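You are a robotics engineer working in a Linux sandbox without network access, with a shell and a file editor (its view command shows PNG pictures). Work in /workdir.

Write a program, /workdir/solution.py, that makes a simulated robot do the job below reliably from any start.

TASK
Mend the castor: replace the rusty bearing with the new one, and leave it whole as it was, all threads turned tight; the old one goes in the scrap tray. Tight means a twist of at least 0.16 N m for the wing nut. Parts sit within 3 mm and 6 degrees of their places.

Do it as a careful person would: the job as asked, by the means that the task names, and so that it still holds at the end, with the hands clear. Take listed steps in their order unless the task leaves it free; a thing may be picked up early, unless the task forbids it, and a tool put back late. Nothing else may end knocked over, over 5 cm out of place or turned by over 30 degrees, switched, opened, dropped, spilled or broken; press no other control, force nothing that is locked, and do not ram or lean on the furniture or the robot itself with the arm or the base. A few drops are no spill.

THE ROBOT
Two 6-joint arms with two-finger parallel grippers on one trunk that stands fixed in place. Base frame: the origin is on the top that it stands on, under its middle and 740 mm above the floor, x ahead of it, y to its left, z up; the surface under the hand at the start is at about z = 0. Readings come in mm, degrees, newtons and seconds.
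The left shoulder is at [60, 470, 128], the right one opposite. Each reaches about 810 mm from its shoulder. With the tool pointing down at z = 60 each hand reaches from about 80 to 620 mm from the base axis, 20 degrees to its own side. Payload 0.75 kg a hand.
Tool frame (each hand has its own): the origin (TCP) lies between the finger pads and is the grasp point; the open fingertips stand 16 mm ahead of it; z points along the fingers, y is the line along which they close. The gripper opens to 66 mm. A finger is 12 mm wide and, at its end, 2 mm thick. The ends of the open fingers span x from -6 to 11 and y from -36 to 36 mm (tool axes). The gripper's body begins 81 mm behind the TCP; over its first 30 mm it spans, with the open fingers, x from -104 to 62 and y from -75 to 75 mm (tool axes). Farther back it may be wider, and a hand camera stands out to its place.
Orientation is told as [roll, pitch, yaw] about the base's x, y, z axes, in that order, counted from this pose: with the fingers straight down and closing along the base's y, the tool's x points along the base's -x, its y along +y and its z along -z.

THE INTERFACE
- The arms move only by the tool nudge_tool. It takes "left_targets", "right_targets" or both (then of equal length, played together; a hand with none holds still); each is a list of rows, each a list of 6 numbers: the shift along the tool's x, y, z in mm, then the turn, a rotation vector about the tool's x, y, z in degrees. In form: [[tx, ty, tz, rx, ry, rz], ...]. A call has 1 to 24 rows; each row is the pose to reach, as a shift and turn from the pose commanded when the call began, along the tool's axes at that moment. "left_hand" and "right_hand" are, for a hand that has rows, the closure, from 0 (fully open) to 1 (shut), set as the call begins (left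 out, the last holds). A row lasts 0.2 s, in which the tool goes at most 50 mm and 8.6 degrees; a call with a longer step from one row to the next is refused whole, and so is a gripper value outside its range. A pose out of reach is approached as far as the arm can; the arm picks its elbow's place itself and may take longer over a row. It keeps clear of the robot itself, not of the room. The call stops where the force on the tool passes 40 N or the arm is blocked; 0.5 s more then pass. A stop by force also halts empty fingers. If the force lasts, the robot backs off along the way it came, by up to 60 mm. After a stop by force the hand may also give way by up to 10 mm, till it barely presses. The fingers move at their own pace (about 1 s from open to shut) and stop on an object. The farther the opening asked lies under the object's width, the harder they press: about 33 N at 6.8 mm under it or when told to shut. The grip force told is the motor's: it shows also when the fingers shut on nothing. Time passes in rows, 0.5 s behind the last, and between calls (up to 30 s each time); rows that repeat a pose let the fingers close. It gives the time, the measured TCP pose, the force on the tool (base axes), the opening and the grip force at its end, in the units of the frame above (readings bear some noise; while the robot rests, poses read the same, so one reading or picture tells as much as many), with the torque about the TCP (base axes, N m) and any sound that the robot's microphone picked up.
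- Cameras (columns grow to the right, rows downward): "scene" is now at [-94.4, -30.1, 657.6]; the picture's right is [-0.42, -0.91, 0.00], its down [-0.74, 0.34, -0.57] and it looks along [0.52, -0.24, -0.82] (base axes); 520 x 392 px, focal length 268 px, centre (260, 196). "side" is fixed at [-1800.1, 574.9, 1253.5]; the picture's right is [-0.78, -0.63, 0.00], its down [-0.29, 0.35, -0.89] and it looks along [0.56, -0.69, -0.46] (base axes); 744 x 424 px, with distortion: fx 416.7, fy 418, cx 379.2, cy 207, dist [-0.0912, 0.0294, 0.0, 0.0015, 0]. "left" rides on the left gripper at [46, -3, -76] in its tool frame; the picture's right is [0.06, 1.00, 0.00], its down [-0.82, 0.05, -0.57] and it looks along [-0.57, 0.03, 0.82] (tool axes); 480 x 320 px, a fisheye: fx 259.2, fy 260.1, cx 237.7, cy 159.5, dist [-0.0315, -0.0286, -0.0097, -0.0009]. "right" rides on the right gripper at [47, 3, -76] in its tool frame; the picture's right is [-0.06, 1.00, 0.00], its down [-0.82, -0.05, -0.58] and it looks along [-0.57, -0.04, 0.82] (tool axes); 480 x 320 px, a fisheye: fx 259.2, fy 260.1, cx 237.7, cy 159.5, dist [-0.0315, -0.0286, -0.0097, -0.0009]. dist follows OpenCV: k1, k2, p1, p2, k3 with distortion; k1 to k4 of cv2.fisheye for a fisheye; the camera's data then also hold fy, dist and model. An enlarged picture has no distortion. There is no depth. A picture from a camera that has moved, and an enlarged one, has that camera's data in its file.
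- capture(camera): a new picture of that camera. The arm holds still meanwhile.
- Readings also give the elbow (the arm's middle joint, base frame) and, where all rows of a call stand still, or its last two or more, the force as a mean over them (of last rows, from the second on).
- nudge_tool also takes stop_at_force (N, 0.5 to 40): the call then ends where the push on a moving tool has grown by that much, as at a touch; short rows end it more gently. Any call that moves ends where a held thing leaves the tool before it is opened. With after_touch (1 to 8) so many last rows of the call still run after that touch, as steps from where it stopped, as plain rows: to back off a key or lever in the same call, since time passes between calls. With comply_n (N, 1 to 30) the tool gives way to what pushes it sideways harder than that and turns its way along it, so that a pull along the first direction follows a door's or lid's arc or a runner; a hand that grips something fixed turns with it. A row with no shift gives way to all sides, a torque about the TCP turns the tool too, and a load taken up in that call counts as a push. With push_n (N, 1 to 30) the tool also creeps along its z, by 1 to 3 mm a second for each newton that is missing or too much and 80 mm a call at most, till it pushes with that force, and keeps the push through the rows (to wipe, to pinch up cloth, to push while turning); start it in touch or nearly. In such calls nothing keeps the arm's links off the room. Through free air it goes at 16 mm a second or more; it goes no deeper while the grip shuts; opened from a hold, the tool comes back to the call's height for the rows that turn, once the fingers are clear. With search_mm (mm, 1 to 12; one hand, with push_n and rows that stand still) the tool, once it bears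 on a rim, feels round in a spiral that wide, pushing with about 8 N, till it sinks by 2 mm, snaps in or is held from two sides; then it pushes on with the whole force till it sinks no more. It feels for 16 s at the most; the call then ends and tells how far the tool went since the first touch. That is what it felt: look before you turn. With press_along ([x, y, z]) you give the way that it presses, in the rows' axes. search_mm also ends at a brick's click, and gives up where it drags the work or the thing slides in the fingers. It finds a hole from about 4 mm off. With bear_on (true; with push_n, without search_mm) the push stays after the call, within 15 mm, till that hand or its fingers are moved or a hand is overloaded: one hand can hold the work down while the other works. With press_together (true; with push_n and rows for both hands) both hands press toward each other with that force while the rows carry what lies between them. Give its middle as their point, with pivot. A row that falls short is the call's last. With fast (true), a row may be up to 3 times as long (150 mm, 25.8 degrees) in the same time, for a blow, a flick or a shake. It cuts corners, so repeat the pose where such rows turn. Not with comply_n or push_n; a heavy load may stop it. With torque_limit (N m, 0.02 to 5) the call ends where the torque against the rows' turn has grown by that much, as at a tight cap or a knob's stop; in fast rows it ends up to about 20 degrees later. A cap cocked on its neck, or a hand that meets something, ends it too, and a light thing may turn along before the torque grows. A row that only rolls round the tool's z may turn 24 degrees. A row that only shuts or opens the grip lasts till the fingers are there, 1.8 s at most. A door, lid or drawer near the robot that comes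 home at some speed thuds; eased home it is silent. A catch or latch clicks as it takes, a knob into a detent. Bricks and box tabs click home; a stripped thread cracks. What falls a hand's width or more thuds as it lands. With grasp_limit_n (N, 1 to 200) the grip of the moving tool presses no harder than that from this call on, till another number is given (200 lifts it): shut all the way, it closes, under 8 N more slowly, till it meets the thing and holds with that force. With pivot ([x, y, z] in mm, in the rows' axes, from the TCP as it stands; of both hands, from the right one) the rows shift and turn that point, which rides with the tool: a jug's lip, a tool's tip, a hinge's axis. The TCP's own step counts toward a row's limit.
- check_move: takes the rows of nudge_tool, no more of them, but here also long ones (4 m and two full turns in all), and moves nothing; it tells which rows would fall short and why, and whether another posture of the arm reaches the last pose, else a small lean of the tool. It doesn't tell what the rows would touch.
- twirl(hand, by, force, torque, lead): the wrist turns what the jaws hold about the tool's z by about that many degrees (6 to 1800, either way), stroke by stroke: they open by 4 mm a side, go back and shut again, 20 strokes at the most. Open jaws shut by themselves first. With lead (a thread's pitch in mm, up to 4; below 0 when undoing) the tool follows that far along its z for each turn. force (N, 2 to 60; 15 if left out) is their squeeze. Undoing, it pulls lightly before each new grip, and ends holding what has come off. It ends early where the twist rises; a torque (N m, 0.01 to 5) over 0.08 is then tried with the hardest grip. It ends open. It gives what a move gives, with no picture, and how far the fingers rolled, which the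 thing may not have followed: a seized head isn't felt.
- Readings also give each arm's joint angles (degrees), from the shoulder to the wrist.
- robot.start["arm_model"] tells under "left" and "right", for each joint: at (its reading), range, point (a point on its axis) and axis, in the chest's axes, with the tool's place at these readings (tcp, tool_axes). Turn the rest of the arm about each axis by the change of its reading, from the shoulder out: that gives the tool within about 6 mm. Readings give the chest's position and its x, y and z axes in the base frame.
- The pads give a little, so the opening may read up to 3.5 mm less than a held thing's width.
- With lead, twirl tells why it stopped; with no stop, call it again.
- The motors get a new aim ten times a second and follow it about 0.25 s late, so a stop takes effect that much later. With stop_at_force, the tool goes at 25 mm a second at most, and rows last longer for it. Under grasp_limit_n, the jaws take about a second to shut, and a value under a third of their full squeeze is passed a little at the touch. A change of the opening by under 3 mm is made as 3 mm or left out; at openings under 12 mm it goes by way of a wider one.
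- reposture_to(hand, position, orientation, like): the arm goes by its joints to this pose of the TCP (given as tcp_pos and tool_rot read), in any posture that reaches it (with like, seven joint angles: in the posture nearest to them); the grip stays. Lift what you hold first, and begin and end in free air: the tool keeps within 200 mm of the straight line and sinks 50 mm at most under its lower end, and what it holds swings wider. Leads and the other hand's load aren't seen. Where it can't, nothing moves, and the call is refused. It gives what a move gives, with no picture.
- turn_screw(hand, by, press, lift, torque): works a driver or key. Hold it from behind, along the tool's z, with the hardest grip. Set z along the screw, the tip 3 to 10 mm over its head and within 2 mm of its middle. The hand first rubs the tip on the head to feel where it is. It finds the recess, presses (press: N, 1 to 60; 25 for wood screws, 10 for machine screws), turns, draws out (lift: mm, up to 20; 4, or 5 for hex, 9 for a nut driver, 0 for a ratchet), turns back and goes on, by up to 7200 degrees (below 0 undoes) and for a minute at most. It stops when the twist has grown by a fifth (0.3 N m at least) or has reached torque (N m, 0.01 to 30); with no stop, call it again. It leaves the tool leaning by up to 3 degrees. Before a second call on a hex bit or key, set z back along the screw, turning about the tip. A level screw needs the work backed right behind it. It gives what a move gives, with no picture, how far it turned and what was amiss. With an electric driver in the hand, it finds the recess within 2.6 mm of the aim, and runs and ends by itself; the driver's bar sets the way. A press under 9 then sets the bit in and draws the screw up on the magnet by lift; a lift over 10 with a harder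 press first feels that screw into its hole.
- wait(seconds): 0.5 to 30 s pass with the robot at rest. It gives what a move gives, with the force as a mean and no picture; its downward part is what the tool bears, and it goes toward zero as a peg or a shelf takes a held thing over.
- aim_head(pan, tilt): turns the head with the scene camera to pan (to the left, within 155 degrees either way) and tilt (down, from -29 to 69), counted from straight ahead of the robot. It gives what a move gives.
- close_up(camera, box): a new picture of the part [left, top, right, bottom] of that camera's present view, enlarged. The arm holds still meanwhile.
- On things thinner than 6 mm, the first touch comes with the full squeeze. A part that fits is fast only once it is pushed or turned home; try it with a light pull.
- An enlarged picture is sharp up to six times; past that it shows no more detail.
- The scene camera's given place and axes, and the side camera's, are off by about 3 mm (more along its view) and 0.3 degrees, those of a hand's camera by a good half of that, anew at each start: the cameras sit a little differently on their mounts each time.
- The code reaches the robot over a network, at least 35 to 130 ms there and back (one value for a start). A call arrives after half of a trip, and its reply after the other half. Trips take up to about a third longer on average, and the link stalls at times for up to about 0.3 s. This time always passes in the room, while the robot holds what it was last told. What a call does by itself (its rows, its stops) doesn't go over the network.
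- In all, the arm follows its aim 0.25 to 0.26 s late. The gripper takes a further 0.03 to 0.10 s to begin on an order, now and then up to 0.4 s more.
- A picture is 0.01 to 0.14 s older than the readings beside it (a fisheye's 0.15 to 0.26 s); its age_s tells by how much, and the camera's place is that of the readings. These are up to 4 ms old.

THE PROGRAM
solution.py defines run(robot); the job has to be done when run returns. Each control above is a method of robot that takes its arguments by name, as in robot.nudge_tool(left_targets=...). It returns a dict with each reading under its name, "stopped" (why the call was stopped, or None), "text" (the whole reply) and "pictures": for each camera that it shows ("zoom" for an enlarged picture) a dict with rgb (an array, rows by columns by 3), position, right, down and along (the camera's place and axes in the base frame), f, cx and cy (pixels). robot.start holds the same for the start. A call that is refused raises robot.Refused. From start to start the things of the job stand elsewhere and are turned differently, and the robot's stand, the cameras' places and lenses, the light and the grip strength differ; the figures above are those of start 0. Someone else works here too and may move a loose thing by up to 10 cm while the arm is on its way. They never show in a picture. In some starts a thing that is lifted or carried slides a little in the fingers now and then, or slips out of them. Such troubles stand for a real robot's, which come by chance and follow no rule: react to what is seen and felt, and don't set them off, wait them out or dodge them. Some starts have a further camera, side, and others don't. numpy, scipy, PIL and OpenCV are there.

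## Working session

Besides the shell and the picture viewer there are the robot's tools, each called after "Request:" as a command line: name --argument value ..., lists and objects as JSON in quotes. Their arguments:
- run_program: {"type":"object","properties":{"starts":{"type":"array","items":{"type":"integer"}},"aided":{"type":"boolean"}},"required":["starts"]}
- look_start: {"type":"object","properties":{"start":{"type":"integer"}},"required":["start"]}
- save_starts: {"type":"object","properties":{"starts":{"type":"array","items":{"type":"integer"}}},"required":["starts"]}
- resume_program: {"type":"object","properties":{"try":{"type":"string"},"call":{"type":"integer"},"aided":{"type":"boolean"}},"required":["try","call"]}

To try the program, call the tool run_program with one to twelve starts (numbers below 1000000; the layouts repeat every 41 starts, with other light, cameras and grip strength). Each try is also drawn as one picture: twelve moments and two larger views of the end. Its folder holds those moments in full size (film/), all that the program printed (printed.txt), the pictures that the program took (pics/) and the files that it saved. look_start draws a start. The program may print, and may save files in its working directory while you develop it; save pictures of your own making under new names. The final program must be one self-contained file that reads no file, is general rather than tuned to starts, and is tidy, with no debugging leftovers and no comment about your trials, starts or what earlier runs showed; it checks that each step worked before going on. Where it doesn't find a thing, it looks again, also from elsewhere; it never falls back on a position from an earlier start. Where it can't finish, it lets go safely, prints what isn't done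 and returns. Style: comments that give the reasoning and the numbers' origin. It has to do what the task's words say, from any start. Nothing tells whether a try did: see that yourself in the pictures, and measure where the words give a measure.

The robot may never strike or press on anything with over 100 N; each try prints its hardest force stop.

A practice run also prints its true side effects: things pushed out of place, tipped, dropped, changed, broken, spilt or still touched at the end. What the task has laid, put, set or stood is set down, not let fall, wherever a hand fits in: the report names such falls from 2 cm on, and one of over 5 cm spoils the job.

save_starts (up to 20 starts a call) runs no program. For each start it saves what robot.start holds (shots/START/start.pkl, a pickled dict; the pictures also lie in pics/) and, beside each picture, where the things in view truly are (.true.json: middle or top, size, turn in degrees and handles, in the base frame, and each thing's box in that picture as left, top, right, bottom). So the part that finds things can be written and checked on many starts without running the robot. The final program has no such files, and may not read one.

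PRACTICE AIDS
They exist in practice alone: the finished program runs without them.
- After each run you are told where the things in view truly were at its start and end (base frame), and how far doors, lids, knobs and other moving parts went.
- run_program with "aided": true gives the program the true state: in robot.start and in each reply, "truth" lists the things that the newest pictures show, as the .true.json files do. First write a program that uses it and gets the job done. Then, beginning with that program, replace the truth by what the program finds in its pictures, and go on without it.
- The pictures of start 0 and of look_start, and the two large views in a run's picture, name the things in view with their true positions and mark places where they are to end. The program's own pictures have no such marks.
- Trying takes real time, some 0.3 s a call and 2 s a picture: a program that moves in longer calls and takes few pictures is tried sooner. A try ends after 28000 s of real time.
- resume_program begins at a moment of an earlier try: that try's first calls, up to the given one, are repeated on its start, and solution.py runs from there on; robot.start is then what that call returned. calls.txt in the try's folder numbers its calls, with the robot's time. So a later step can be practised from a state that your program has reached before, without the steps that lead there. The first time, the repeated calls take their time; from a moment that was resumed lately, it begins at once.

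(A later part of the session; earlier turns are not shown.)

```bash
cd /workdir; cat src/f_job.py | head -420
```

```text
# ---------------------------------------------------------------------------------------------
# The job
# ---------------------------------------------------------------------------------------------

class Job(Scout):
    ASIDE, SCRAP, CASTOR = "aside", "in the scrap tray", "on the castor"
    HOVER = 60  # the height from which the hand looks at what lies on the table
    TIGHT = 0.32  # N m: twice what is asked, since the wrist's friction blurs the reading by half of that

    def __init__(self, robot):
        super().__init__(robot)
        self.tight = True  # the nut
        self.searches, self.reviewed = 0, False  # how often running a part was looked for in vain; see review
        self.failed = []  # poses over the table in which a part could not be taken or put down
        self.steps = ([(part, self.ASIDE) for part in KEPT[::-1]] + [(OLD, self.SCRAP)]
                      + [(part, self.CASTOR) for part in [NEW] + KEPT])

    # ----- On the table -----

    def stance(self, arm, part, poses, width, least):
        """Of poses (cost, p, R), the cheapest in which the hand has room to come down, with an opening."""
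        room = self.room
        columns, best = room.columns(without=part), (np.inf, None)
        poses = [(cost + 15 * sum(norm(rotvec(R.T @ tried)) < 25 for tried in self.failures(p)), p, R) for cost, p, R in poses]
        for cost, p, R in sorted(poses, key=lambda pose: pose[0]):
            if cost > best[0] or arm.slack(p + self.HOVER * UP, R) < 15:
                continue
            for gap, price in ((OPEN, 0), (min(width + 7, OPEN), 1)) if width else ((0, 0),):
                spare = room.clearance(p, R, gap, columns)
                if spare > least:
                    spare = min(spare, *(room.clearance(p + rise * UP, R, gap, columns) for rise in (20, 40, self.HOVER)))
                total = cost + price + max(12 - spare, 0) ** 2 / 15
                if spare > least and total < best[0]:
                    q, high = (arm.joints_for(p + rise * UP, R) for rise in (0, self.HOVER + 10))
                    # Where the wrist is straight, the slightest turn makes the forearm spin.
                    if (q is not None and high is not None and min(abs(q[4]), abs(high[4])) > 8 and abs(q - high).max() < 25
                            and room.arm_clearance(arm, q, gap, columns) > least - 20 * bool(arm.part)):
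                        best = total, (p, R, gap)
        return best[1]

    def failures(self, place):
        """The hand's attitudes in the tries that went wrong over this place."""
        return [R for p, R in self.failed if norm((p - place) * FLAT) < 35]

    @staticmethod
    def oddness(arm, place, heading):
        return abs(wrap(heading - arm.heading(place))) / 25

    def least_lean(self, height=THREAD_END + NUT.hold):
        """As upright as the fitter can be at this height on the stem; at full stretch it would jerk."""
        arm, place = self.fitter, self.room.castor + (height + TIP[2]) * UP
        return next((lean for lean in np.arange(0, 10, 0.5)
                     if arm.slack(place, tool_axes(arm.heading(place), lean)) > 20), 10)

    def grips(self, arm, part, place, axes):
        """The poses in which the hand can take a part that stands upright, each with a cost."""
        headings, leans = arm.heading(place) + np.arange(-105, 106, 7.5), (self.LEAN, 22, 29, 36)
        if part.winged:
            headings, leans = bearing_of(axes[:, 0]) + np.array([0, 180]), self.least_lean() + np.arange(0, 25, 8)
        for heading, lean in itertools.product(headings, leans):
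            R = tool_axes(heading, lean)
            yield (self.oddness(arm, place, heading) + (lean - leans[0]) / 7,
                   place + max(part.hold, 2.5) * UP - R @ part.pinch, R)

    def righting_grips(self, arm, part, place, axes):
        """The same for a part that has tipped over. The fingers close along the axis that it has tipped
        about, and lean so that leaning the other way stands it up: the table allows -45 to 50 degrees."""
        headings = bearing_of(axes[:, 2]) + np.array([0, 180])
        if not tipped(-axes):
            headings = bearing_of(axes[:, 0]) + np.arange(90, 450, 180 if part.winged else 20)
        for heading, lean in itertools.product(headings, range(-44, 37, 5)):
            R = tool_axes(heading, lean)
            upright = bearing_of(-(axes[:, 2] @ R)[[2, 0]])
            # The fingers reach a little past the widest point; the nut's wings are taken down on the table.
            tip = place + axes @ part.waist + 3 * R[:, 2]
            if part.winged:
                tip = (tip + 3 * R[:, 2]) * FLAT
            tip[2] = max(tip[2], self.room.floor(tip) + 1 + 5.5 * abs(R[2, 0]))
            yield (self.oddness(arm, place, heading) / 2 + abs(lean - self.LEAN) / 30
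                   + max(upright - 45, -40 - upright, 0) / 2, tip - R @ TIP, R)

    def hooking_poses(self, arm, place, axes):
        """For a nut on its side: the fingertips before the mouth of its bore, leaning toward it if they can."""
        for turn, lean in itertools.product(np.arange(0, 360, 15), range(-40, 41, 10)):
            R = tool_axes(bearing_of(axes[:, 2]) + turn, lean)
            yield (self.oddness(arm, place, bearing_of(axes[:, 2]) + turn) / 2 + 8 * (0.6 + R[:, 2] @ axes[:, 2]),
                   place + 24 * axes[:, 2] - 1.5 * UP - R @ TIP, R)

    def grasp_for(self, arm, part, place, axes, least):
        """How the arm can get hold of a part: a pose, an opening, and what to do there. Or None."""
        if part.winged and abs(axes[2, 2]) < 0.4:
            stance = self.stance(arm, part, self.hooking_poses(arm, place, axes), 0, least)
            return stance and (*stance[:2], 0, self.tip_up_nut)
        poses = (self.righting_grips if tipped(axes) else self.grips)(arm, part, place, axes)
        stance = self.stance(arm, part, poses, part.span(axes), least)
        return stance and (*stance, self.lift)

    def drag_for(self, arm, part, place, axes, least):
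        """The same for dragging it out of a tight place, with the shut fingertips on its middle."""
        top = (place + axes @ part.middle) * FLAT + (place + part.corners @ axes.T)[:, 2].max() * UP
        poses = [(self.oddness(arm, place, heading) + abs(lean - 10) / 10, top - tool_axes(heading, lean) @ TIP, tool_axes(heading, lean))
                 for heading in arm.heading(place) + np.arange(-105, 106, 15) for lean in range(-30, 41, 10)]
        stance = self.stance(arm, part, poses, 0, least)
        return stance and (*stance[:2], 0, self.drag)

    def pick_up(self, part, arms):
        """With the first of these arms that can; or only move it so that it can be picked up next time."""
        room = self.room
        place, axes = room.lying[part]
        planners = [self.grasp_for, self.drag_for][::-1 if len(self.failures(place)) % 3 == 2 else 1]
        # Where it is tight, the margins may be eaten into: the soft arm comes to no harm by a touch.
        arm, plan = next(((arm, plan) for least, planner, arm in itertools.product((1, -4), planners, arms)
                          if (plan := planner(arm, part, place, axes, least))), (None, None))
        if not arm:
            del room.lying[part]
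            raise Mishap(f"no hand can get at the {part.name}")
        p, R, gap, action = plan
        self.failed.append((p, R))
        self.use(arm)
        self.travel(arm, p + self.HOVER * UP, R)
        self.spot_lying(arm, part)
        rise = room.column_of(part).top + 9 - (p + R @ TIP)[2]
        arm.reach(p + rise * UP, R, 2, 2, rest=1)
        view = arm.look()
        fit = find_pose(view, part.shape, *room.lying[part], 2, [1, 1, 4], part.middle)
        if fit.quality < Fit.FAIR:
            del room.lying[part]
            raise Mishap(f"the {part.name} isn't under the hand")
        arm.correct(view, fit, place, axes[2])
        # Follow the part's turn about the vertical, as far as its shape tells one.
        planned, axes = axes, levelled(fit.R, axes[2])
        if part.winged or tipped(axes) and tipped(-axes):
            telling = 0 if part.winged else 2
            turn = rot(z=wrap(bearing_of(axes[:, telling]) - bearing_of(planned[:, telling]), 180))
            p, R = place + turn @ (p - place), turn @ R
        if gap < OPEN:
            arm.open(gap)
        arm.reach(p + rise * UP, R, 1.2, 3)
        arm.reach(p, R, 1.0, 3)
        action(arm, part, place, axes)

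    def lift(self, arm, part, place, axes):
        arm.take(part, place, axes)
        del self.room.lying[part], self.failed[-1]
        arm.line(arm.pose()[0] + self.HOVER * UP)

    def tip_up_nut(self, arm, part, place, axes):
        """Lift the nut's top end over the rim of its foot: it is past its balance at 38 degrees."""
        start, ahead = arm.pose()[0], -unit(axes[:, 2] * FLAT)
        for forward, rise in ((10, 0), (21, 8), (33, 16)):
            arm.line(start + forward * ahead + rise * UP, speed=25)
        self.leave_lying(arm, part, place + 12 * ahead, rot(z=bearing_of(axes[:, 0])))

    def drag(self, arm, part, place, axes):
        """Hook the fingertips into the bore, and go the way that ends with the most room round the part."""
        room, (p, R), middle = self.room, arm.pose(), place + axes @ part.middle
        columns, worth = room.columns(without=part), {}
        beside = [column for column in columns + room.MAST if column.top > room.floor(middle) + 1]
        for angle, length in itertools.product(range(0, 360, 15), (25, 45, 70)):
            steps = np.outer(np.linspace(0, length, 6), toward(angle))
            spare = np.min([room.to_bulk(middle + steps)] + [c.distance(middle * FLAT + steps) for c in beside], 0)
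            hand = [room.clearance(p + step, R, 0, columns) for step in steps]
            if (spare.min() > min(spare[0], part.radius) - 2 and min(hand) > min(hand[0], 2) - 2
                    and arm.joints_for(p + steps[-1] + self.HOVER * UP, R) is not None):
                worth[angle, length] = min(spare[-1], 60) - length / 10
        if not worth:
            raise Mishap(f"the {part.name} is hemmed in")
        angle, length = max(worth, key=worth.get)
        arm.press(3, rows=5)
        arm.line(arm.pose()[0] + length * toward(angle), speed=30, push_n=3, press_along=(-UP @ arm.read_pose()[1]).tolist())
        self.leave_lying(arm, part, middle + (arm.pose()[0] - p) * FLAT, axes)

    def leave_lying(self, arm, part, middle, axes):
        """Take the hand up from a part that should now lie so, and see how it does."""
        arm.line(arm.pose()[0] + self.HOVER * UP, rest=2)
        arm.open()
        self.room.lying[part] = self.room.resting(part, middle, axes), axes
        self.spot_lying(arm, part, own=True)

    def spot_lying(self, arm, part, own=False):
        """Find a part below the hand, and correct the arm by it. If the hand has only just put it
        there (`own`), it is rather the part's place that isn't known exactly."""
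        room, view = self.room, arm.look()
        place, axes = room.lying.pop(part)
        fit, up = find_pose(view, part.shape, place, axes, 4, [2, 2, 6], part.middle), axes[2]
        if fit.quality < Fit.GOOD or not self.looks_like(view, part, fit):
            chart = Chart(view, place - 70, place + 70, room.floor(place) + part.height / 2, cell=1.5)
            found = (self.identify(view, part, spot) for spot in chart.spots(part, ~chart.seen)[:2])
            fit, up = next(filter(None, found), (None, None))
        if not fit or tilt_of(fit.R @ up) > 12:
            raise Mishap(f"the {part.name} isn't where it lay")
        seen = levelled(fit.R, up)
        # The readings are less than 20 mm off: any more, and it is the part that has moved.
        moved = norm((fit.p - place) * FLAT) > 20 or norm(seen[:, 2] - axes[:, 2]) > 0.35
        if own or moved:
            place = room.resting(part, fit.p + fit.R @ part.middle, seen)
        if abs(fit.p[2] - place[2]) > 15:
            raise Mishap(f"the {part.name} isn't where it lay")
        arm.correct(view, fit, place, up)
        room.lying[part] = place, seen
        if moved and (not own or tipped(seen)):
            raise Mishap(f"the {part.name} has moved")

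    def landing(self, arm, place, heading, short=0):
        """The pose in which the held part touches down on a place, so many degrees short of upright."""
        lean = arm.load_lean()
        R = tool_axes(heading, lean - np.sign(lean) * short) if short else arm.pose_for_load(place, heading)[1]
        p = self.room.resting(arm.part, place, R @ arm.grasp[1]) - R @ arm.grasp[0]
        # The fingertips may reach lower than the part.
        return p + max(self.room.floor(place) + 1 - (p + R @ TIP)[2], 0) * UP, R

    def way_down(self, arm, place, short=0, least=1.0):
        """The heading in which the arm can set down what it holds at this place, or None."""
        poses = [(self.oddness(arm, place, heading), *self.landing(arm, place, heading, short))
                 for heading in arm.heading(place) + np.arange(-45, 46, 7.5)]
        stance = self.stance(arm, arm.part, poses, arm.gap(), least)
        return bearing_of(stance[1][:, 1]) - 90 if stance else None

    def free_spot(self, arm, taker):
        """A place on the bare mat where the arm can put its part down and the taker can pick it up."""
        room, part = self.room, arm.part
        spots = np.array(list(itertools.product(range(80, 480, 15), range(-420, 421, 15), [0])), float)
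        columns = room.columns() + room.grounds()
        spare = np.minimum(room.to_clutter(spots), np.min([column.distance(spots) for column in columns], 0))
        # Comfortably within reach, near the castor, and with room for open fingers all round.
        cost = (sum(np.maximum(abs(norm((spots - a.chain.shoulder) * FLAT, axis=1) - 400) - 60, 0) for a in (arm, taker))
                + 0.3 * norm(spots - room.castor, axis=1) + 6 * np.maximum(70 - spare, 0))
        if NEW in room.lying:
            cost += 2 * np.maximum(130 - norm(spots - room.lying[NEW][0], axis=1), 0)
        cost += 200 * np.array([len(self.failures(spot)) for spot in spots])
        cost[spare < part.radius + 14] = np.inf
        # If the hand can't lean far enough to stand a part up, the nut settles by itself from 38 degrees,
        # and the flat cover from 74. Failing that, the part is laid down for a better grip.
        lean = arm.load_lean()
        shorts = [short for short in (0, 10, 20, 30, 38, 74, *part.rests) if -46 < lean - np.sign(lean) * short < 67]
        for short, (least, count) in itertools.product(shorts, ((10, 60), (2, 300))):
            for spot in spots[np.argsort(cost)[:min(count, np.isfinite(cost).sum())]]:
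                if self.way_down(arm, spot, short, least) is not None and (
                        taker is arm or arm.askew or self.grasp_for(taker, part, spot, rot(z=taker.heading(spot)), least)):
                    return spot, short
        raise Impasse(f"there is no free place for the {part.name}")

    def set_down(self, arm, place, short=0):
        part, heading = arm.part, self.way_down(arm, place, short)
        p, R = self.landing(arm, place, heading, short)
        self.failed.append((p, R))
        self.use(arm)
        self.travel(arm, p + (self.HOVER + 10) * UP, R)
        self.check_ground(arm, place)
        p, R = self.landing(arm, place, heading, short)
        # The last centimetre is felt for.
        arm.reach(p + 11 * UP, R, 3, 2)
        for _ in range(3):
            before = arm.pose()[0][2]
            arm.press(3)
            if arm.pose()[0][2] < p[2] + 4 or arm.pose()[0][2] > before - 1:
                break
        if arm.pose()[0][2] > p[2] + 15:
            raise Mishap(f"something is in the way under the {part.name}")
        self.failed.pop()
        at, axes = arm.load()
        arm.open(min(arm.gap() + 14, OPEN))
        if not arm.askew:
            return self.leave_lying(arm, part, at, levelled(axes))
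        arm.line(arm.pose()[0] + self.HOVER * UP, rest=2)
        arm.open()
        return self.take_stock()  # how it has settled can't be seen from a hand that leans so far

    def check_ground(self, arm, place):
        """Someone may have moved the tray, or have put something on the free place."""
        room = self.room
        if room.in_tray(place):
            view = arm.look(None)
            fit = find_pose(view, Shape([TRAY]), *room.tray, 6, [2, 2, 3], 14 * UP)
            chart = Chart(view, fit.p - 35, fit.p + 35)
            # The floor's sheen makes it paler than the walls, but it stays far redder than the mat.
            on_floor = (chart.colour[chart.seen][:, 0] > 0.4).mean() > 0.9
            if fit.quality > Fit.FAIR and norm((fit.p - room.tray[0]) * FLAT) < 22 and on_floor:
                return arm.correct(view, fit, room.tray[0])
        else:
            chart = Chart(arm.look(), place - 50, place + 50)
            if not chart.patches(~chart.mat & (norm((chart.points - place) * FLAT, axis=2) < arm.part.radius + 10), 120):
                return None
        self.take_stock()
        raise Mishap("the place to set it down has changed")

    # ----- On the stem -----

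    def gate_pose(self):
        arm, castor = self.fitter, self.room.castor
        R = tool_axes(arm.heading(castor), self.LEAN)
        return castor + (self.GATE + 3) * UP - R @ TIP, R

    def go_over_stem(self, p, R):
        arm = self.fitter
        self.use(arm)
        if norm((arm.tip() - self.room.castor) * FLAT) > 15:
            self.travel(arm, p, R)
        arm.reach(p, R, 5, 2, rest=1)

    def sight(self, play=2.0, doubtful=None, view=None):
        """Correct the fitter's pose by a look at the castor, leaving out a part whose place is in doubt."""
        arm, room = self.fitter, self.room
        view = view or arm.look()
        blockers = list(view.blockers)
        for part in {doubtful, NUT} & room.stack.keys():
            view.block(part.shape, room.castor + room.stack[part], rot(z=room.wings))
        # A look down the stem tells least about the height, above all past a part in the fingers.
        fit = find_pose(view, room.stem_shape(doubtful), room.castor, LEVEL,
                        np.multiply(play, [1, 1, 0.05 if arm.part else 0.4]), np.multiply(play, [0.4, 0.4, 0]), 160 * UP)
        view.blockers = blockers
        if fit.quality < Fit.FAIR:
            raise Mishap("the castor doesn't look as it should")
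        arm.correct(view, fit, room.castor)
        return view

    @staticmethod
    def hides_castor(part, at):
        """Whether a ring at this place leaves too little of the castor in sight to correct the arm by."""
        return at[2] > max(part.seat + 25, 175) and part.radius > 20

    def fit_on_stem(self, view, part, places, spins=(0,), unsure=False):
        """The best fit of a part near any of these places, with the rest of the stack in the way."""
        room, blockers = self.room, list(view.blockers)
        view.block(room.stem_shape(without=part), room.castor, LEVEL)
        if part.winged:  # the thread centres the nut
            play, turn = (1.5 if unsure else [0.4, 0.4, 1.5]), [0.2, 0.2, 10]
        else:  # the rings have play, and may sit cocked where they have stuck
            play, turn = [1, 1, 1.5], np.multiply([1, 1, 0], 6 if unsure else 0.5)
        fits = [Fit(view, part.shape, room.castor + at, rot(z=room.wings + spin), 3 if self.hides_castor(part, at) else play,
                    turn, part.middle) for at in places for spin in spins]
        view.blockers = blockers
        return max(fits, key=lambda fit: fit.quality * (fit.p[2] > part.seat - 3))

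    def gauge(self, part, play=2.0, spins=(0,), lost=False):
        """See just how a part sits on the stem; if it isn't as expected, look all along the stem."""
        room, view = self.room, self.fitter.look()
        clear = 0.58 if part.winged else Fit.GOOD  # the nut mirrors the mat all over, and never shows all its edges
        if not self.hides_castor(part, room.stack[part]):
            with contextlib.suppress(Mishap):
                self.sight(play, part, view)
        expected = room.stack.pop(part) * UP
        fit = self.fit_on_stem(view, part, [expected], spins, unsure=not part.winged and expected[2] > part.seat + 3)
        if fit.quality < clear:
            heights = np.arange(part.seat, STEM_TOP - 3, 4)
            fit = self.fit_on_stem(view, part, [expected, *np.outer(heights, UP)],
                                   range(0, 180, 30) if part.winged else spins, unsure=True)
        # The ring below could pass for a lost one, so that needs a clear case.
        if fit.quality < (clear if lost else Fit.FAIR) or not self.looks_like(view, part, fit):
            raise Mishap(f"the {part.name} isn't on the stem")
        at = room.stack[part] = fit.p - room.castor
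        if part.winged:
            # How far the wings have turned tells the nut's height more finely than its outline does.
            turned = wrap(bearing_of(fit.R[:, 0]) - room.wings, 180)
            room.wings += turned
            reckoned = expected[2] + turned / 360 * PITCH
            if abs(at[2] - reckoned) < 3:
                at[2] = 0.75 * reckoned + 0.25 * at[2]
        elif at[2] < part.seat + 2:
            # The bores leave a ring 1.2 mm of play; what seems more is the camera's error.
            at[:] = at * min(1, 1.2 / norm(at[:2])) * FLAT + part.seat * UP
            self.sight(1.0, view=view)
        elif self.hides_castor(part, at):
            at -= (at + fit.R @ part.middle) * FLAT
            self.fitter.correct(view, fit, room.castor + at, fit.R[2])
        return fit

    def seated(self, part):
        return part in self.room.stack and self.room.stack[part][2] < part.seat + 2

    def grip_on_stem(self, part):
        arm, room = self.fitter, self.room
        self.go_over_stem(*self.gate_pose())
        cocked = self.gauge(part, play=3.0).R
        place, heading = room.castor + room.stack[part], arm.heading(room.castor)
        R = tool_axes(heading, self.LEAN)
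        tip = place + part.hold * UP
        if part in (OLD, NEW):
            # A bearing is a tight fit, and the fingers hold that only 14 mm or more behind their tips.
            # These find room between the fork's legs, and the lean takes the gripper's body past the stem.
            R = tool_axes(heading + wrap(bearing_of(room.axes[:, 1]) - heading, 180), 28)
            tip = place + part.middle + 17 * R[:, 2]
            self.move_on_stem(place[2] + part.height + 12 - arm.tip()[2], wrap(bearing_of(-R[:, 0]) - heading))
        over = tip * FLAT + (place[2] + part.height + 8) * UP
        arm.reach(over - R @ TIP, R, 2, 2, rest=1)
        if self.seated(part) and part not in (OLD, NEW):
            self.sight()
        else:
            self.sight_ring(part, LEVEL if self.seated(part) else cocked)
        arm.reach(over - R @ TIP, R, 1.2, 3)
        arm.reach(tip - R @ TIP, R, 1.0, 4)
        arm.take(part, place, LEVEL)
        del room.stack[part]

    def sight_ring(self, part, axes):
        """Like sight, by one ring alone: from close by, little else of the castor shows its outline."""
        arm, room = self.fitter, self.room
        view, place = arm.look(), room.castor + room.stack[part]
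        view.block(room.stem_shape(without=part), room.castor, LEVEL)
        fit = find_pose(view, part.shape, place, axes, 3, [1, 1, 0], part.middle)
        if fit.quality < Fit.FAIR:
            raise Mishap(f"the {part.name} isn't under the hand")
        arm.correct(view, fit, place, axes[2])

    def move_on_stem(self, rise, turn):
        """Move the fingertips along the stem and round it, in short enough pieces that they keep to it."""
        arm = self.fitter
        pieces = int(abs(turn) / 25) + 1
        for _ in range(pieces):
            R = rot(z=turn / pieces) @ arm.pose()[1]
            arm.line(arm.tip() + rise / pieces * UP - R @ TIP, R, 60)

    def draw_off(self):
        """Lift the held part off the stem; one that sticks is pulled, but no harder than it needs."""
        arm = self.fitter
        before = arm.load()[0][2]
        if before < STEM_TOP and arm.part is not NUT:
            # The arm gives about a millimetre to the newton, so this pulls with 16 N at the most.
            arm.line(arm.pose()[0] + 16 * UP, speed=40)
            if arm.load()[0][2] - before > 10 and arm.part not in (OLD, NEW):
```

```bash
cd /workdir; sed -n 420,806p src/f_job.py
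```

```text
            if arm.load()[0][2] - before > 10 and arm.part not in (OLD, NEW):
                self.shed()
            elif not self.force_along(UP, 14, lambda: STEM_TOP + 1 - arm.load()[0][2]):
                arm.relax()
                raise Mishap(f"the {arm.part.name} won't come off")
        if arm.part is NUT:
            # The upright hand is near the end of its reach here, so it leans again once the nut is clear.
            arm.reach(arm.pose()[0] + max(STEM_TOP + 3 - arm.load()[0][2], 0) * UP, arm.pose()[1], 2, 1)
            p, R = self.gate_pose()
            arm.line(p - 12 * UP, R)
        else:
            arm.reach(arm.pose()[0] + (self.GATE - 6 - arm.load()[0][2]) * UP, arm.pose()[1], 5, 1)

    def force_along(self, way, force, left, most=30):
        """Press that way with a force that grows whenever the hand sticks, till no distance is `left`."""
        for _ in range(24):
            before = left()
            if before < 0:
                return True
            # Through free air the hand creeps by 3 mm a row or more: don't overshoot by much.
            self.fitter.press(force, int(np.clip(before / 3, 6, 14)), way)
            if before - left() < min(8, before / 2):
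                if force == most and before - left() < 1:
                    break
                force = min(force + 6, most)
        return left() < 0

    def shed(self):
        """The ring that the held part lay on may cling to it. Rocking them on the stem parts the two."""
        arm, room = self.fitter, self.room
        for below in [part for part in room.stack if abs(part.seat + part.height - arm.part.seat) < 1]:
            for attempt in range(11):
                view, hanging = arm.look(), arm.load()[0] - room.castor - below.height * UP
                lying = self.fit_on_stem(view, below, [room.stack[below]]).quality
                if lying > min(Fit.GOOD, self.fit_on_stem(view, below, [hanging]).quality + 0.15):
                    break
                if attempt == 10:
                    raise Mishap(f"the {below.name} clings to the {arm.part.name}")
                # Higher up the stem they can be tilted more, but the ring isn't to slide down far.
                if attempt > 1 and hanging[2] < below.seat + 32:
                    arm.line(arm.pose()[0] + 10 * UP, speed=40)
                angle = min(10 + 2 * attempt, 16) * LEVEL[attempt % 2]
                arm.nudge([[0, 0, 0, *angle * share] for share in (0.5, 1, 1, 0.5, 0, -0.5, -1, -1, -0.5, 0, 0)],
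                          pivot=TIP.tolist())

    def poise(self, place, heading):
        """Bring the held part's foot to a place over the stem, as closely as the camera can tell."""
        arm = self.fitter
        for _ in range(4):
            arm.reach(*arm.pose_for_load(place, heading), 0.6, 4, rest=1)
            self.sight(1.5, view=self.check_grip())
            miss = arm.load()[0] - place
            if norm(miss * FLAT) < 0.9 and abs(miss[2]) < 3:
                return
        if norm(miss * FLAT) > 2:
            raise Mishap(f"the {arm.part.name} can't be lined up")

    def check_grip(self):
        """A picture from the fitter, which has to show that the held part still sits square in the fingers."""
        arm = self.fitter
        view = next((view for _ in range(2) if (view := arm.look()).load_seen), None)
        arm.askew |= view is None
        if arm.askew:
            raise Mishap(f"the {arm.part.name} has turned in the fingers")
        return view

    def thread_on(self, top, aim, heading):
        """Lead the held part's bore over something whose top is at this height and offset."""
        arm, place = self.fitter, self.room.castor + aim * FLAT
        tight = arm.part is NEW
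        for _ in range(3):
            self.poise(place + (top + 6) * UP, heading)
            # If it misses, this is how far the soft arm is bent: some 10 N.
            arm.line(*arm.pose_for_load(place + (top - 10) * UP, heading), speed=20)
            # The bores have hardly a millimetre's play, and catch on the first turn of the thread.
            # If the arm has strayed by more than its chamfer, though, a push would only tip the part.
            if arm.load()[0][2] > top - 5.5 and norm((arm.load()[0] - place) * FLAT) < 2.6:
                arm.press(14 if tight else 6, rows=2, search_mm=4)
                arm.relax()
                view = self.check_grip()
                with contextlib.suppress(Mishap):  # a wide part that has sunk far hides the castor
                    self.sight(view=view)
            at, axes = arm.load()
            entered = at[2] < top - 4.5 or tight and at[2] < top and norm((at - place) * FLAT) < 1.5
            if entered and tilt_of(axes[:, 2]) < 12:
                return
            self.draw_off()
        raise Mishap(f"the {arm.part.name} doesn't go on")

    def put_on(self):
        arm, room = self.fitter, self.room
        part, heading = arm.part, arm.heading(room.castor)
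        self.go_over_stem(*self.gate_pose() if part is NUT else arm.pose_for_load(room.castor + self.GATE * UP, heading))
        self.sight(3.0, view=self.check_grip())
        self.thread_on(STEM_TOP, np.zeros(3), heading)
        if part is NUT:
            arm.press(3, rows=5)
            arm.relax()
            room.wings, self.tight = bearing_of(arm.load()[1][:, 0]), False
            return self.let_go(THREAD_END, part)
        if part is BUMPER:
            self.thread_on(SLEEVE.seat + SLEEVE.height, room.stack[SLEEVE], heading)
        # The grip passes on some 15 N at the most; what sticks harder is pressed home afterwards.
        self.force_along(-UP, 4, lambda: arm.load()[0][2] - part.seat - 2.5, most=16)
        arm.press(3, rows=6)
        arm.relax()
        if arm.load()[0][2] > STEM_TOP - 12:
            self.check_grip()  # so near the top, the stem doesn't keep it from tipping
        return self.let_go(max(arm.load()[0][2], part.seat), part)

    def press_home(self, part):
        """Press a part that sticks down to its seat, with a fingertip on its top on each side of the stem."""
        arm, room = self.fitter, self.room
        heading, top = arm.heading(room.castor), room.stack[part][2] + part.height
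        if norm((arm.tip() - room.castor) * FLAT) > 15:
            self.go_over_stem(*self.gate_pose())
            self.gauge(part, play=3.0)
            return
        lean = self.least_lean(top + 8)
        R, heel = tool_axes(heading, lean), TIP + [min(lean, 4), 0, 0]  # leaning, the tips bear with one corner
        over = room.castor + (top + 8) * UP - R @ heel
        arm.reach(over, R, 2, 2, rest=1)
        # A cocked ring is pressed toward its high side: by 3 mm at the 12 degrees that its bore allows.
        arm.reach(over - 15 * self.gauge(part).R[:, 2] * FLAT, R, [1.2, 1.2, 5], 4)
        arm.open(part.solids[0].outline[:, 0].min() + part.radius)
        # Asked to go on past the seat, this ends with the hardest push, which leaves no gap under the part.
        self.force_along(-UP, 8, lambda: arm.tip()[2] - part.seat - part.height + 8, most=28)
        arm.relax()
        height = max(arm.tip()[2] - part.height, part.seat)
        arm.line(arm.pose()[0] + 12 * UP)
        self.let_go(height, part)
        if not self.seated(part) and room.stack[part][2] + part.height > top - 2:
            # It is jammed rather than tight: off with it, and on again.
            self.grip_on_stem(part)
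            self.draw_off()

    def let_go(self, height, part):
        arm = self.fitter
        self.room.stack[part] = height * UP
        arm.open()
        if not part.winged:
            arm.line(arm.pose()[0] + min(30, self.GATE - arm.tip()[2]) * UP, rest=2)
        self.gauge(part)

    # ----- The wing nut -----

    def nut_pose(self, spin):
        room = self.room
        R = tool_axes(self.fitter.heading(room.castor), self.least_lean(), spin)
        return room.castor + room.stack[NUT] + NUT.hold * UP - R @ NUT.pinch, R

    def spin(self):
        """How far the wrist is rolled, clockwise from above."""
        arm = self.fitter
        return wrap(arm.heading(self.room.castor) - bearing_of(-arm.pose()[1][:, 0]))

    def approach_nut(self):
        """Come down with the open fingers on both sides of the nut, which they clear at any roll."""
        arm = self.fitter
        if norm(arm.pose()[0] - self.nut_pose(0)[0]) > 12:
            self.go_over_stem(*self.gate_pose())
            self.gauge(NUT, play=3.0)
            arm.reach(*self.nut_pose(0), 2, 3, rest=1)
            self.gauge(NUT)

    def square_spin(self, sense, least):
        """The roll at which the fingers close square to the wings, counted in that sense, from `least` on."""
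        return (sense * (self.fitter.heading(self.room.castor) - self.room.wings) - least) % 180 + least

    def grip_nut(self, spin):
        """Grip the hub between the wings. It is high enough for the fingers to be 3 mm up or down."""
        arm, room = self.fitter, self.room
        arm.roll(spin - self.spin())
        arm.reach(*self.nut_pose(spin), [2, 2, 3], 5, rest=1)
        arm.take(NUT, room.castor + room.stack[NUT], rot(z=room.wings))

    def leave_nut(self, sense, spin):
        """Let go of the nut, which was gripped at that roll of the wrist, and see where it has got to."""
        arm, room = self.fitter, self.room
        turned = self.spin() - spin
        arm.open()
        room.wings -= turned
        room.stack[NUT] = room.stack[NUT] - turned / 360 * PITCH * UP
        arm.roll(-sense * 88 - self.spin())
        self.gauge(NUT, spins=sense * np.array([0, 25, 50]))  # the fingers may slip till they bear on the wings

    def stroke(self, sense, **options):
        """Turn the nut by up to half a turn, clockwise for a sense of 1.

        On a tight nut the fingers slip by 40 degrees till they bear on the wings, and 25 more build up
        the twist. To have that within the wrist's 110 degrees, the hub may be gripped ahead of square.
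        """
        start = max(self.square_spin(sense, -135), -110)
        self.grip_nut(sense * start)
        stopped = self.turn_nut(sense * max(88 - start, 65), **options)
        self.leave_nut(sense, sense * start)
        return stopped

    def turn_nut(self, angle, pace=22.5, **options):
        arm, calls = self.fitter, int(abs(angle) / pace / 24) + 1
        return any(arm.roll(angle / calls, -angle / calls / 360 * PITCH, pace, **options) for _ in range(calls))

    def pull_nut(self):
        """Turn the wings into line with the hand, and try whether a light pull takes the nut off."""
        arm, room = self.fitter, self.room
        spin = self.square_spin(1, -75)
        self.grip_nut(spin)
        arm.roll(-spin)
        before = arm.tip()[2]
        arm.press(8, rows=4, way=UP)
        if arm.tip()[2] > before + 7:
            del room.stack[NUT]
            return True
        arm.relax()
        self.leave_nut(-1, spin)
        return False

    def unscrew(self):
        self.approach_nut()
        self.tight = False
        for _ in range(22):
            if self.room.stack[NUT][2] > THREAD_END - PITCH / 2 and self.pull_nut():
                return self.draw_off()
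            self.stroke(-1)
        raise Mishap("the wing nut doesn't come off")

    def tighten(self):
        """Tight is where the twist stops the wrist twice running, and the nut is seen to have stayed put."""
        room, stopped = self.room, False
        self.approach_nut()
        for _ in range(28):
            before, wings = stopped, room.wings
            # The wrist follows a quarter of a second late: go slowly where the nut may seat.
            near = room.stack[NUT][2] < NUT.seat + 1.5
            stopped = self.stroke(1, pace=4 if near else 22.5, torque_limit=self.TIGHT)
            if before and stopped and abs(room.wings - wings) < 12:
                if not self.seated(NUT):
                    self.stroke(-1)
                    raise Mishap("the wing nut binds before it is down")
                self.tight = True
                return
        raise Mishap("the wing nut doesn't get tight")

    # ----- The order of things -----

    def holder(self, part):
        return next((arm for arm in self.arms if arm.part is part), None)

    def is_done(self, part, goal):
        room = self.room
        if goal == self.CASTOR:
            return self.seated(part) and (self.tight or part is not NUT)
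        return part in room.lying and room.in_tray(room.lying[part][0]) == (goal == self.SCRAP)

    def advance(self, part, goal):
        """Take a part one step nearer to its goal, from wherever it is."""
        room, arm = self.room, self.holder(part)
        if part in room.stack and part is NUT:
            self.tighten() if goal == self.CASTOR else self.unscrew()
        elif part in room.stack and goal == self.CASTOR:
            self.press_home(part)
        elif part in room.stack:
            self.grip_on_stem(part)
            self.draw_off()
        elif part in room.lying:
            end = room.tray[0] if goal == self.SCRAP else room.castor
            self.pick_up(part, sorted(self.arms, key=lambda a: norm(a.chain.shoulder - end)))
        elif not arm:
            self.find_again(part)
        elif goal == self.CASTOR and arm is self.fitter and not arm.askew:
            self.put_on()
        elif goal == self.SCRAP and self.way_down(arm, room.tray[0]) is not None:
            self.set_down(arm, room.tray[0])
        else:
            other = next(a for a in self.arms if a is not arm)
            self.set_down(arm, *self.free_spot(arm, other if goal == self.SCRAP else self.fitter))

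    def find_again(self, part):
        """Look where the fitter is, if that is at the stem; then over the table; and then at the stem."""
        self.searches += 1
        if self.searches > 5:
            raise Impasse(f"the {part.name} is nowhere to be seen")
        if norm((self.fitter.tip() - self.room.castor) * FLAT) > 20:
            self.take_stock()
        if part in self.loose_parts():
            self.go_over_stem(*self.gate_pose())
            self.room.stack[part] = part.seat * UP
            try:
                self.gauge(part, play=3.0, lost=True)
            except Mishap:
                self.room.stack.pop(part, None)
                self.go_home(self.fitter)
                raise
        self.searches = 0

    def withdraw(self):
        """After a mishap: open empty hands, and lift them straight out of wherever they are."""
        for arm in self.arms:
            if arm.part in self.room.stack or not arm.part and arm.gap() < OPEN - 3:
                arm.open()
            if self.room.castor is not None and norm((arm.tip() - self.room.castor) * FLAT) < 20:
                if arm.part:
                    self.draw_off()
                else:
                    arm.roll(-self.spin())
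                    arm.line(*self.gate_pose())
            elif arm.tip()[2] < self.HOVER - 10:
                arm.line(arm.pose()[0] + (self.HOVER - arm.tip()[2]) * UP)

    def persist(self, done, step, what):
        """Take steps till it is done. Even by way of the other hand, that needs no more than five."""
        trouble, mishaps = None, 0
        for _ in range(40):
            try:
                if trouble:
                    self.withdraw()
                if done():
                    return
                trouble = None
                step()
            except Mishap as mishap:
                print(f"{what}: {mishap}")
                trouble, mishaps = mishap, mishaps + 1
                if mishaps == 14:
                    break
        raise Impasse(f"{what}: {trouble or 'it gets no further'}")

    def begin(self):
        self.take_stock()
        if self.loose_parts() or not self.room.tray:
            raise Mishap("the new bearing or the scrap tray can't be seen")
        self.meet_castor()

    def work(self):
        while self.steps:
            part, goal = self.steps[0]
            self.persist(lambda: self.is_done(part, goal), lambda: self.advance(part, goal), f"Putting the {part.name} {goal}")
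            del self.steps[0]

    def review(self):
        """A last look, with the hands clear: someone may have moved the scrap or its tray meanwhile."""
        self.withdraw()
        room, view = self.room, next(self.head_views())
        self.find_tray(view)
        place, axes = last = room.lying.pop(OLD)
        middle = place + axes @ OLD.middle
        if self.identify(self.close_up(view, middle, 60), OLD, middle) or not self.search_view(view, OLD):
            room.lying[OLD] = last  # it is still there, or hidden from the head
        self.reviewed = True

    def mend(self):
        self.persist(lambda: self.room.tray and self.fitter.errors and not self.loose_parts(), self.begin, "Looking round")
        for _ in range(3):
            self.work()
            self.reviewed = False
            self.persist(lambda: self.reviewed, self.review, "Looking the work over")
            if self.is_done(OLD, self.SCRAP):
                return
            self.steps = [(OLD, self.SCRAP)]
        raise Impasse("the rusty bearing doesn't stay in the tray")

    def give_up(self):
        """Put down whatever the hands hold, on a free place if that can be done, and take them away."""
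        for attempt, arm in itertools.product(range(4), self.arms):
            with contextlib.suppress(Mishap, Impasse):
                if arm.part and attempt == 3:
                    for _ in range(5):
                        arm.press(3, rows=24)  # down to whatever is below, by up to 80 mm a call
                    arm.open()
                self.withdraw()
                if arm.part:
                    self.set_down(arm, *self.free_spot(arm, arm))
                self.go_home(arm)

    def carry_out(self):
        try:
            self.mend()
            print("The castor is mended, and the rusty bearing lies in the scrap tray.")
        except Impasse as impasse:
            self.give_up()
            print(f"Given up: {impasse}.")
            for part, goal in self.steps:
                print(f"Not done: putting the {part.name} {goal}" + " and tightening it" * (part is NUT and goal == self.CASTOR))


def run(robot):
    Job(robot).carry_out()
```

```bash
cd /workdir; cat src/c_arm.py
```

```text
# ---------------------------------------------------------------------------------------------
# The arms
# ---------------------------------------------------------------------------------------------

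class Link:
    """Calls the robot and remembers the newest value of every reading."""

    def __init__(self, robot):
        self.robot, self.state, self.mat_hues = robot, dict(robot.start), {}

    def __call__(self, control, **arguments):
        try:
            reply = getattr(self.robot, control)(**arguments)
        except self.robot.Refused as refusal:
            raise Mishap(f"{control} was refused: {refusal}") from None
        self.state.update(reply)
        return reply

    def picture(self, camera, box=None):
        if box is None:
            picture = self("capture", camera=camera)["pictures"][camera]
        else:
            picture = self("close_up", camera=camera, box=[float(b) for b in box])["pictures"]["zoom"]
        return View(picture, camera, self.mat_hues.get(camera, np.zeros(2)))

    def learn_hue(self, view, points):
        """Most of these points are on the mat: that gives its hue as this camera sees it."""
        view.mat_hue = view.mat_hue + np.median(view.colour(points[view.shows(points)]), 0)[:2]
        self.mat_hues[view.camera] = view.mat_hue


class Chain:
    """An arm's kinematics, from the model that the robot gives of itself."""
    JOINTS = [0, 1, 3, 4, 5, 6]  # the third of the seven readings belongs to no joint

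    def __init__(self, model, chest, chest_axes):
        frame = np.array(chest_axes, float).T
        self.rest = np.array(model["at"], float)[self.JOINTS]
        self.range = np.array(model["range"], float)[self.JOINTS]
        self.points = np.array(model["point"], float)[self.JOINTS] @ frame.T + chest
        self.axes = unit(np.array(model["axis"], float)[self.JOINTS] @ frame.T)
        self.p = frame @ model["tcp"] + chest
        u, _, vt = np.linalg.svd(frame @ np.array(model["tool_axes"]).T)
        self.R = u @ vt
        self.shoulder, elbow, wrist = self.points[[1, 2, 4]]
        self.length, self.hand = norm(elbow - self.shoulder) + norm(wrist - elbow), norm(self.p - wrist)

    def links(self, q):
        """The TCP's place and axes, and a point on each joint with its axis."""
        R, t, points, axes = LEVEL, np.zeros(3), [], []
        turns = Rotation.from_rotvec(self.axes * (q - self.rest)[:, None], degrees=True).as_matrix()
        for turn, point, axis in zip(turns, self.points, self.axes):
            points.append(R @ point + t)
            axes.append(R @ axis)
            R, t = R @ turn, t + R @ (point - turn @ point)
        return R @ self.p + t, R @ self.R, np.array(points), np.array(axes)

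    def forward(self, q):
        """The TCP's place and axes, and their change per degree of each joint."""
        p, R, points, axes = self.links(q)
        return p, R, np.vstack([np.radians(np.cross(axes, p - points)).T, axes.T])

    def inverse(self, p, R, q=None):
        if q is None:
            q = self.rest.copy()
            if R[2, 0] < -0.65:
                q[4] = -30  # to lean by over 40 degrees, the wrist bends the other way
            q[0] += self.axes[0, 2] * wrap(bearing_of(p - self.hand * R[:, 2] - self.shoulder))
            q[5] += rotvec(R @ self.forward(q)[1].T) @ self.forward(q)[2][3:, 5]
        for _ in range(30):
            at, axes, J = self.forward(q)
            step = np.linalg.solve(J.T @ J + 1e-4 * np.eye(6), J.T @ np.r_[p - at, rotvec(R @ axes.T)])
            q = q + step * min(1, 15 / max(abs(step).max(), 1e-9))
            if abs(step).max() < 0.01:
                break
        return q

    def slack(self, p, R):
        """How much farther the wrist could be from the shoulder, in mm."""
        return self.length - norm(p - self.hand * R[:, 2] - self.shoulder)


class Arm:
    """Moves one arm. Its poses are true ones: the readings, corrected by what its camera saw."""
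    PLAY = np.array([0.25, 0.58, 0.30, 0.2, 0.08, 0.2])  # degrees that friction keeps each joint behind
    NEAR = (115, 0, 365, 250)  # the part of the hand's picture that holds the fingertips and the work

    def __init__(self, link, side):
        self.link, self.side, state = link, side, link.state
        self.chain = Chain(state["arm_model"][side], np.array(state["chest position"]), state["chest axes"])
        self.lag = np.zeros(6)
        self.shift, self.skew = np.zeros(3), LEVEL  # from the pose as read to the true one
        self.errors = []  # poses, each with the shift and skew that were seen there
        self.mount = None  # from the camera's given place to its true one, in the tool frame
        self.part, self.grasp = None, None  # what is held, and its pose in the tool frame
        self.grip_lean = 0.0  # see load_lean: what that was when the part was gripped
        self.askew = False  # whether the part had tipped over by then, or has pivoted since

    def reading(self, name):
        return np.array(self.link.state[f"{self.side}_{name}"], float)

    def read_pose(self):
        turn = Rotation.from_euler("xyz", self.reading("tool_rot"), degrees=True)
        return self.reading("tcp_pos"), turn.as_matrix() @ DOWN

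    def pose(self):
        p, R = self.read_pose()
        return p + self.shift, self.skew @ R

    def tip(self):
        p, R = self.pose()
        return p + R @ TIP

    def gap(self):
        return float(self.reading("finger_gap"))

    def load(self):
        """The pose of the part that is held."""
        p, R = self.pose()
        return p + R @ self.grasp[0], R @ self.grasp[1]

    def set_load(self, place, axes):
        p, R = self.pose()
        self.grasp = R.T @ (place - p), R.T @ axes

    def load_lean(self):
        """The lean of the hand at which the held part is upright."""
        return bearing_of(-self.grasp[1][[2, 0], 2])

    def pose_for_load(self, place, heading):
        """The tool's pose that has the held part upright with its foot at this place."""
        R = tool_axes(heading, 0)
        R = righting(R @ self.grasp[1][:, 2]) @ R
        return place - R @ self.grasp[0], R

    def joints(self):
        """The joint angles, which are read to 0.1 degree, refined by the finer reading of the pose."""
        q = self.reading("joint angles")[Chain.JOINTS]
        (p, R), (at, axes, J) = self.read_pose(), self.chain.forward(q)
        sure = 1 / np.repeat([0.15, 0.06], 3)
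        A, miss = J * sure[:, None], sure * np.r_[p - at, rotvec(R @ axes.T)]
        return q + np.clip(np.linalg.solve(A.T @ A + np.eye(6) / 0.04 ** 2, A.T @ miss), -0.1, 0.1)

    def slack(self, p, R):
        return self.chain.slack(p - self.shift, self.skew.T @ R)

    def joints_for(self, p, R, slack=10):
        """The joint angles for a pose, or None if it leaves less slack: so many mm, or half as many degrees."""
        if self.slack(p, R) < slack:
            return None
        q = self.chain.inverse(p - self.shift, self.skew.T @ R)
        # Rolled by more than 117 degrees, the gripper's bracket would come against the forearm.
        spare = min(*(q - self.chain.range[:, 0]), *(self.chain.range[:, 1] - q), 117 - abs(q[5]))
        return q if spare > slack / 2 and norm(self.chain.forward(q)[0] + self.shift - p) < 1 else None

    def heading(self, p):
        """The way that the arm points when it reaches for p."""
        return bearing_of(p - self.chain.shoulder)

    def nudge(self, rows, gap=None, **options):
        if gap is not None:
            options[f"{self.side}_hand"] = float(np.clip(1 - gap / OPEN, 0, 1))
        stopped = self.link("nudge_tool", **{f"{self.side}_targets": rows}, **options)["stopped"]
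        if self.part and (self.gap() < self.part.width - 9 or "left the tool" in (stopped or "")):
            name, self.part, self.lag = self.part.name, None, np.zeros(6)
            raise Mishap(f"the {name} has left the fingers")
        if stopped:
            self.lag = np.zeros(6)
            if not {"torque_limit", "search_mm", "stop_at_force"} & options.keys():
                raise Mishap(stopped)
        return stopped

    def drive(self, path, rest=0, **options):
        """Play a list of joint angles, one a row, each led by the play of its joints."""
        path, rows = [self.joints()] + list(path), []
        p0, R0, _ = self.chain.forward(path[0] + self.lag)
        for i in range(1, len(path)):
            trend = path[min(i + 2, len(path) - 1)] - path[max(min(i - 1, len(path) - 4), 0)]
            self.lag += (np.sign(trend) * self.PLAY - self.lag) * np.clip((abs(trend) - 0.03) / 0.05, 0, 1)
            p, R, _ = self.chain.forward(path[i] + self.lag)
            rows.append(np.r_[R0.T @ (p - p0), rotvec(R0.T @ R)].tolist())
        if norm(rows[0][:3]) > 45 or norm(rows[0][3:]) > 7.5:  # the arm has fallen behind by nearly a row's limit
            rows.insert(0, [value / 2 for value in rows[0]])
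        self.nudge(rows + rows[-1:] * rest, **options)
        self.lag = np.clip(path[-1] + self.lag - self.joints(), -self.PLAY, self.PLAY)

    @staticmethod
    def easing(distance, angle, speed):
        """Row by row, the share of a move that starts and ends softly (250 mm/s^2, 30 degrees/s)."""
        seconds = max(1.5 * distance / speed, 1.5 * angle / 30, np.sqrt(6 * distance / 250))
        count = max(int(np.ceil(seconds / 0.2)), 1)
        t = np.arange(1, count + 1) / count
        return t * t * (3 - 2 * t)

    def play(self, path, rest=0, **options):
        """Like drive, in as many calls as it takes."""
        for start in range(0, len(path), 21):
            self.drive(path[start:start + 21], rest * (start + 21 >= len(path)), **options)

    def swing(self, goal, **options):
        """Go to these joint angles, each joint at a steady share of its way."""
        q = self.joints()
        poses = [self.chain.forward(q + (goal - q) * t) for t in np.linspace(0, 1, 7)]
        distance = 6 * max(norm(a[0] - b[0]) for a, b in zip(poses, poses[1:]))
        angle = 6 * max(norm(rotvec(a[1].T @ b[1])) for a, b in zip(poses, poses[1:]))
        self.play([q + (goal - q) * t for t in self.easing(distance, angle, 190)], **options)

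    def line(self, p, R=None, speed=80, **options):
        """Go in a straight line."""
        (p0, R0), path = self.pose(), [self.joints()]
        at, axes, _ = self.chain.forward(path[0])
        turn = rotvec((R0 if R is None else R) @ R0.T)
        for t in self.easing(norm(p - p0), norm(turn), speed):
            step = at + (p - p0) * t, rot(*turn * t) @ axes
            if self.chain.slack(*step) < min(1, self.chain.slack(at, axes)):
                raise Mishap("a straight move would lead out of reach")
            path.append(self.chain.inverse(*step, path[-1]))
        self.play(path[1:], **options)

    def trim(self, p, R, **options):
        """Make up a small miss, if possible without the shoulder's joints, which move in jerks."""
        q, (p0, R0) = self.joints(), self.pose()
        J, miss = self.chain.forward(q)[2], np.r_[p - p0, rotvec(R @ R0.T)]
        sure = 1 / np.array([0.3, 0.3, 0.5, 0.8, 0.8, 0.8])  # mm and degrees that matter alike
        choices = []
        for free, price in (([2, 3, 4, 5], 0), ([0, 2, 3, 4, 5], 1), ([1, 2, 3, 4, 5], 5), (range(6), 6)):
            A, step = J[:, free] * sure[:, None], np.zeros(6)
            step[list(free)] = np.linalg.solve(A.T @ A + np.eye(len(free)), A.T @ (sure * miss))
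            choices.append((norm(sure * (J @ step - miss)) ** 2 + price, step))
        step = min(choices, key=lambda choice: choice[0])[1]
        self.drive([q + step * t for t in (0.3, 0.7, 1)], **options)

    def reach(self, p, R, within=1.0, tries=4, **options):
        """Go to a pose and make up for what the soft joints fall short."""
        for _ in range(tries):
            p0, R0 = self.pose()
            angle = norm(rotvec(R @ R0.T))
            if norm((p - p0) / within) < 1 and angle < 2:
                break
            (self.trim if norm(p - p0) < 10 and angle < 3 else self.line)(p, R, **options)

    def roll(self, angle, rise=0.0, pace=22.5, **options):
        """Turn about the tool's z, clockwise from above, by `pace` degrees a row."""
        count = max(int(np.ceil(abs(angle) / pace)), 1)
        return self.nudge([[0, 0, -rise * i / count, 0, 0, angle * i / count] for i in range(1, count + 1)],
                          **options)

    def press(self, force, rows=8, way=-UP, **options):
        """Creep along `way` till the hand presses with this force, or back till it does no more."""
        self.nudge([[0.0] * 6] * rows, push_n=force, press_along=(way @ self.read_pose()[1]).tolist(), **options)

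    def relax(self):
        """Sink to a touch. That stop unbends the arm, which would else spring aside when the fingers open."""
        self.nudge([[*(-8 * UP @ self.read_pose()[1]), 0, 0, 0]], stop_at_force=1)

    def open(self, gap=OPEN):
        self.part = None
        self.nudge([[0.0] * 6], gap)

    def take(self, part, place, axes):
        """Shut the fingers on a part in that pose; their gap tells whether they have got it."""
        self.nudge([[0.0] * 6], 0, grasp_limit_n=part.squeeze)
        # The fingers part toward their roots; their pads give by up to 3.5 mm, and rubber a little more.
        parting = max(Fingers.section((self.tip() - place - axes @ part.waist) @ self.pose()[1][:, 2])[1], 0)
        if not -4.5 < self.gap() + 2 * parting - part.span(axes) < 2.5 + 2 * parting:
            raise Mishap(f"the fingers are {self.gap():.0f} mm apart on the {part.name}")
        self.set_load(place, axes)
        self.part, self.askew, self.grip_lean = part, tipped(axes), self.load_lean()

    def look(self, box=NEAR):
        """A picture from the hand, with the camera's true place and the fingers marked as in the way."""
        view = self.link.picture(self.side, box)
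        p, R = self.read_pose()
        view.p = p + self.shift + self.skew @ (view.p - p + R @ self.mount)
        view.R = self.skew @ view.R
        view.block(Shape([Fingers(self.gap())]), *self.pose())
        if self.part:
            self.check_load(view)
        return view

    def check_load(self, view):
        """See how the held part really sits, since it may slide in the fingers, or pivot between them."""
        part, (place, axes) = self.part, self.load()
        pinch = (part.hold + 3) * UP
        fit = find_pose(view, part.shape, place, axes, 2, 3, pinch)
        for angle in (15, -15, 30, -30, 45, -45, 60, -60):
            if fit.quality < Fit.GOOD:
                turned = rot(*angle * self.pose()[1][:, 1]) @ axes
                rough = Fit(view, part.shape, place + (axes - turned) @ pinch, turned, 3, 6, pinch)
                fine = Fit(view, part.shape, rough.p, rough.R, 2, 3, pinch)
                fit = fine if fine.quality > max(fit.quality, Fit.FAIR) + 0.08 else fit
        view.load_seen = fit.quality > Fit.FAIR
        if view.load_seen:
            self.set_load(fit.p, fit.R)
            self.askew |= abs(self.load_lean() - self.grip_lean) > 18
        view.block(part.shape, *self.load())

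    def calibrate(self):
        """Find how the camera really sits on the hand, from where it sees the fingertips."""
        view, (p, R) = self.link.picture(self.side, self.NEAR), self.read_pose()
        fit = Fit(view, Fingers(self.gap()), p, R, 2.5, 0)
        if fit.quality > 0.8:
            self.mount = R.T @ (p - fit.p)
            # The upper third of the picture lies between the fingertips and the foot of the arm.
            pixels = np.array(list(itertools.product(*np.linspace((9, 9), view.size * [0.98, 0.35], 30).T)))
            self.link.learn_hue(view, view.p + 300 * view.ray(pixels))

    def correct(self, view, fit, place, up=UP, keep=True):
        """What was fitted is known to be at `place`, its `up` vertical: blame the difference on the readings."""
        (p, R), back = self.pose(), righting(fit.R @ up)
        self.shift, self.skew = self.shift + place + back @ (p - fit.p) - p, back @ self.skew
        view.p, view.R = place + back @ (view.p - fit.p), back @ view.R
        if keep:
            self.errors = [error for error in self.errors if norm(error[0] - p) > 25] + [(p, R, self.shift, self.skew)]

    def recall(self, p, R):
        """Expect the readings to err at this pose as they did at the most similar one."""
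        if self.errors:
            self.shift, self.skew = min(self.errors, key=lambda error: norm(error[0] - p)
                                        + norm(rotvec(error[1].T @ R)))[2:]
```

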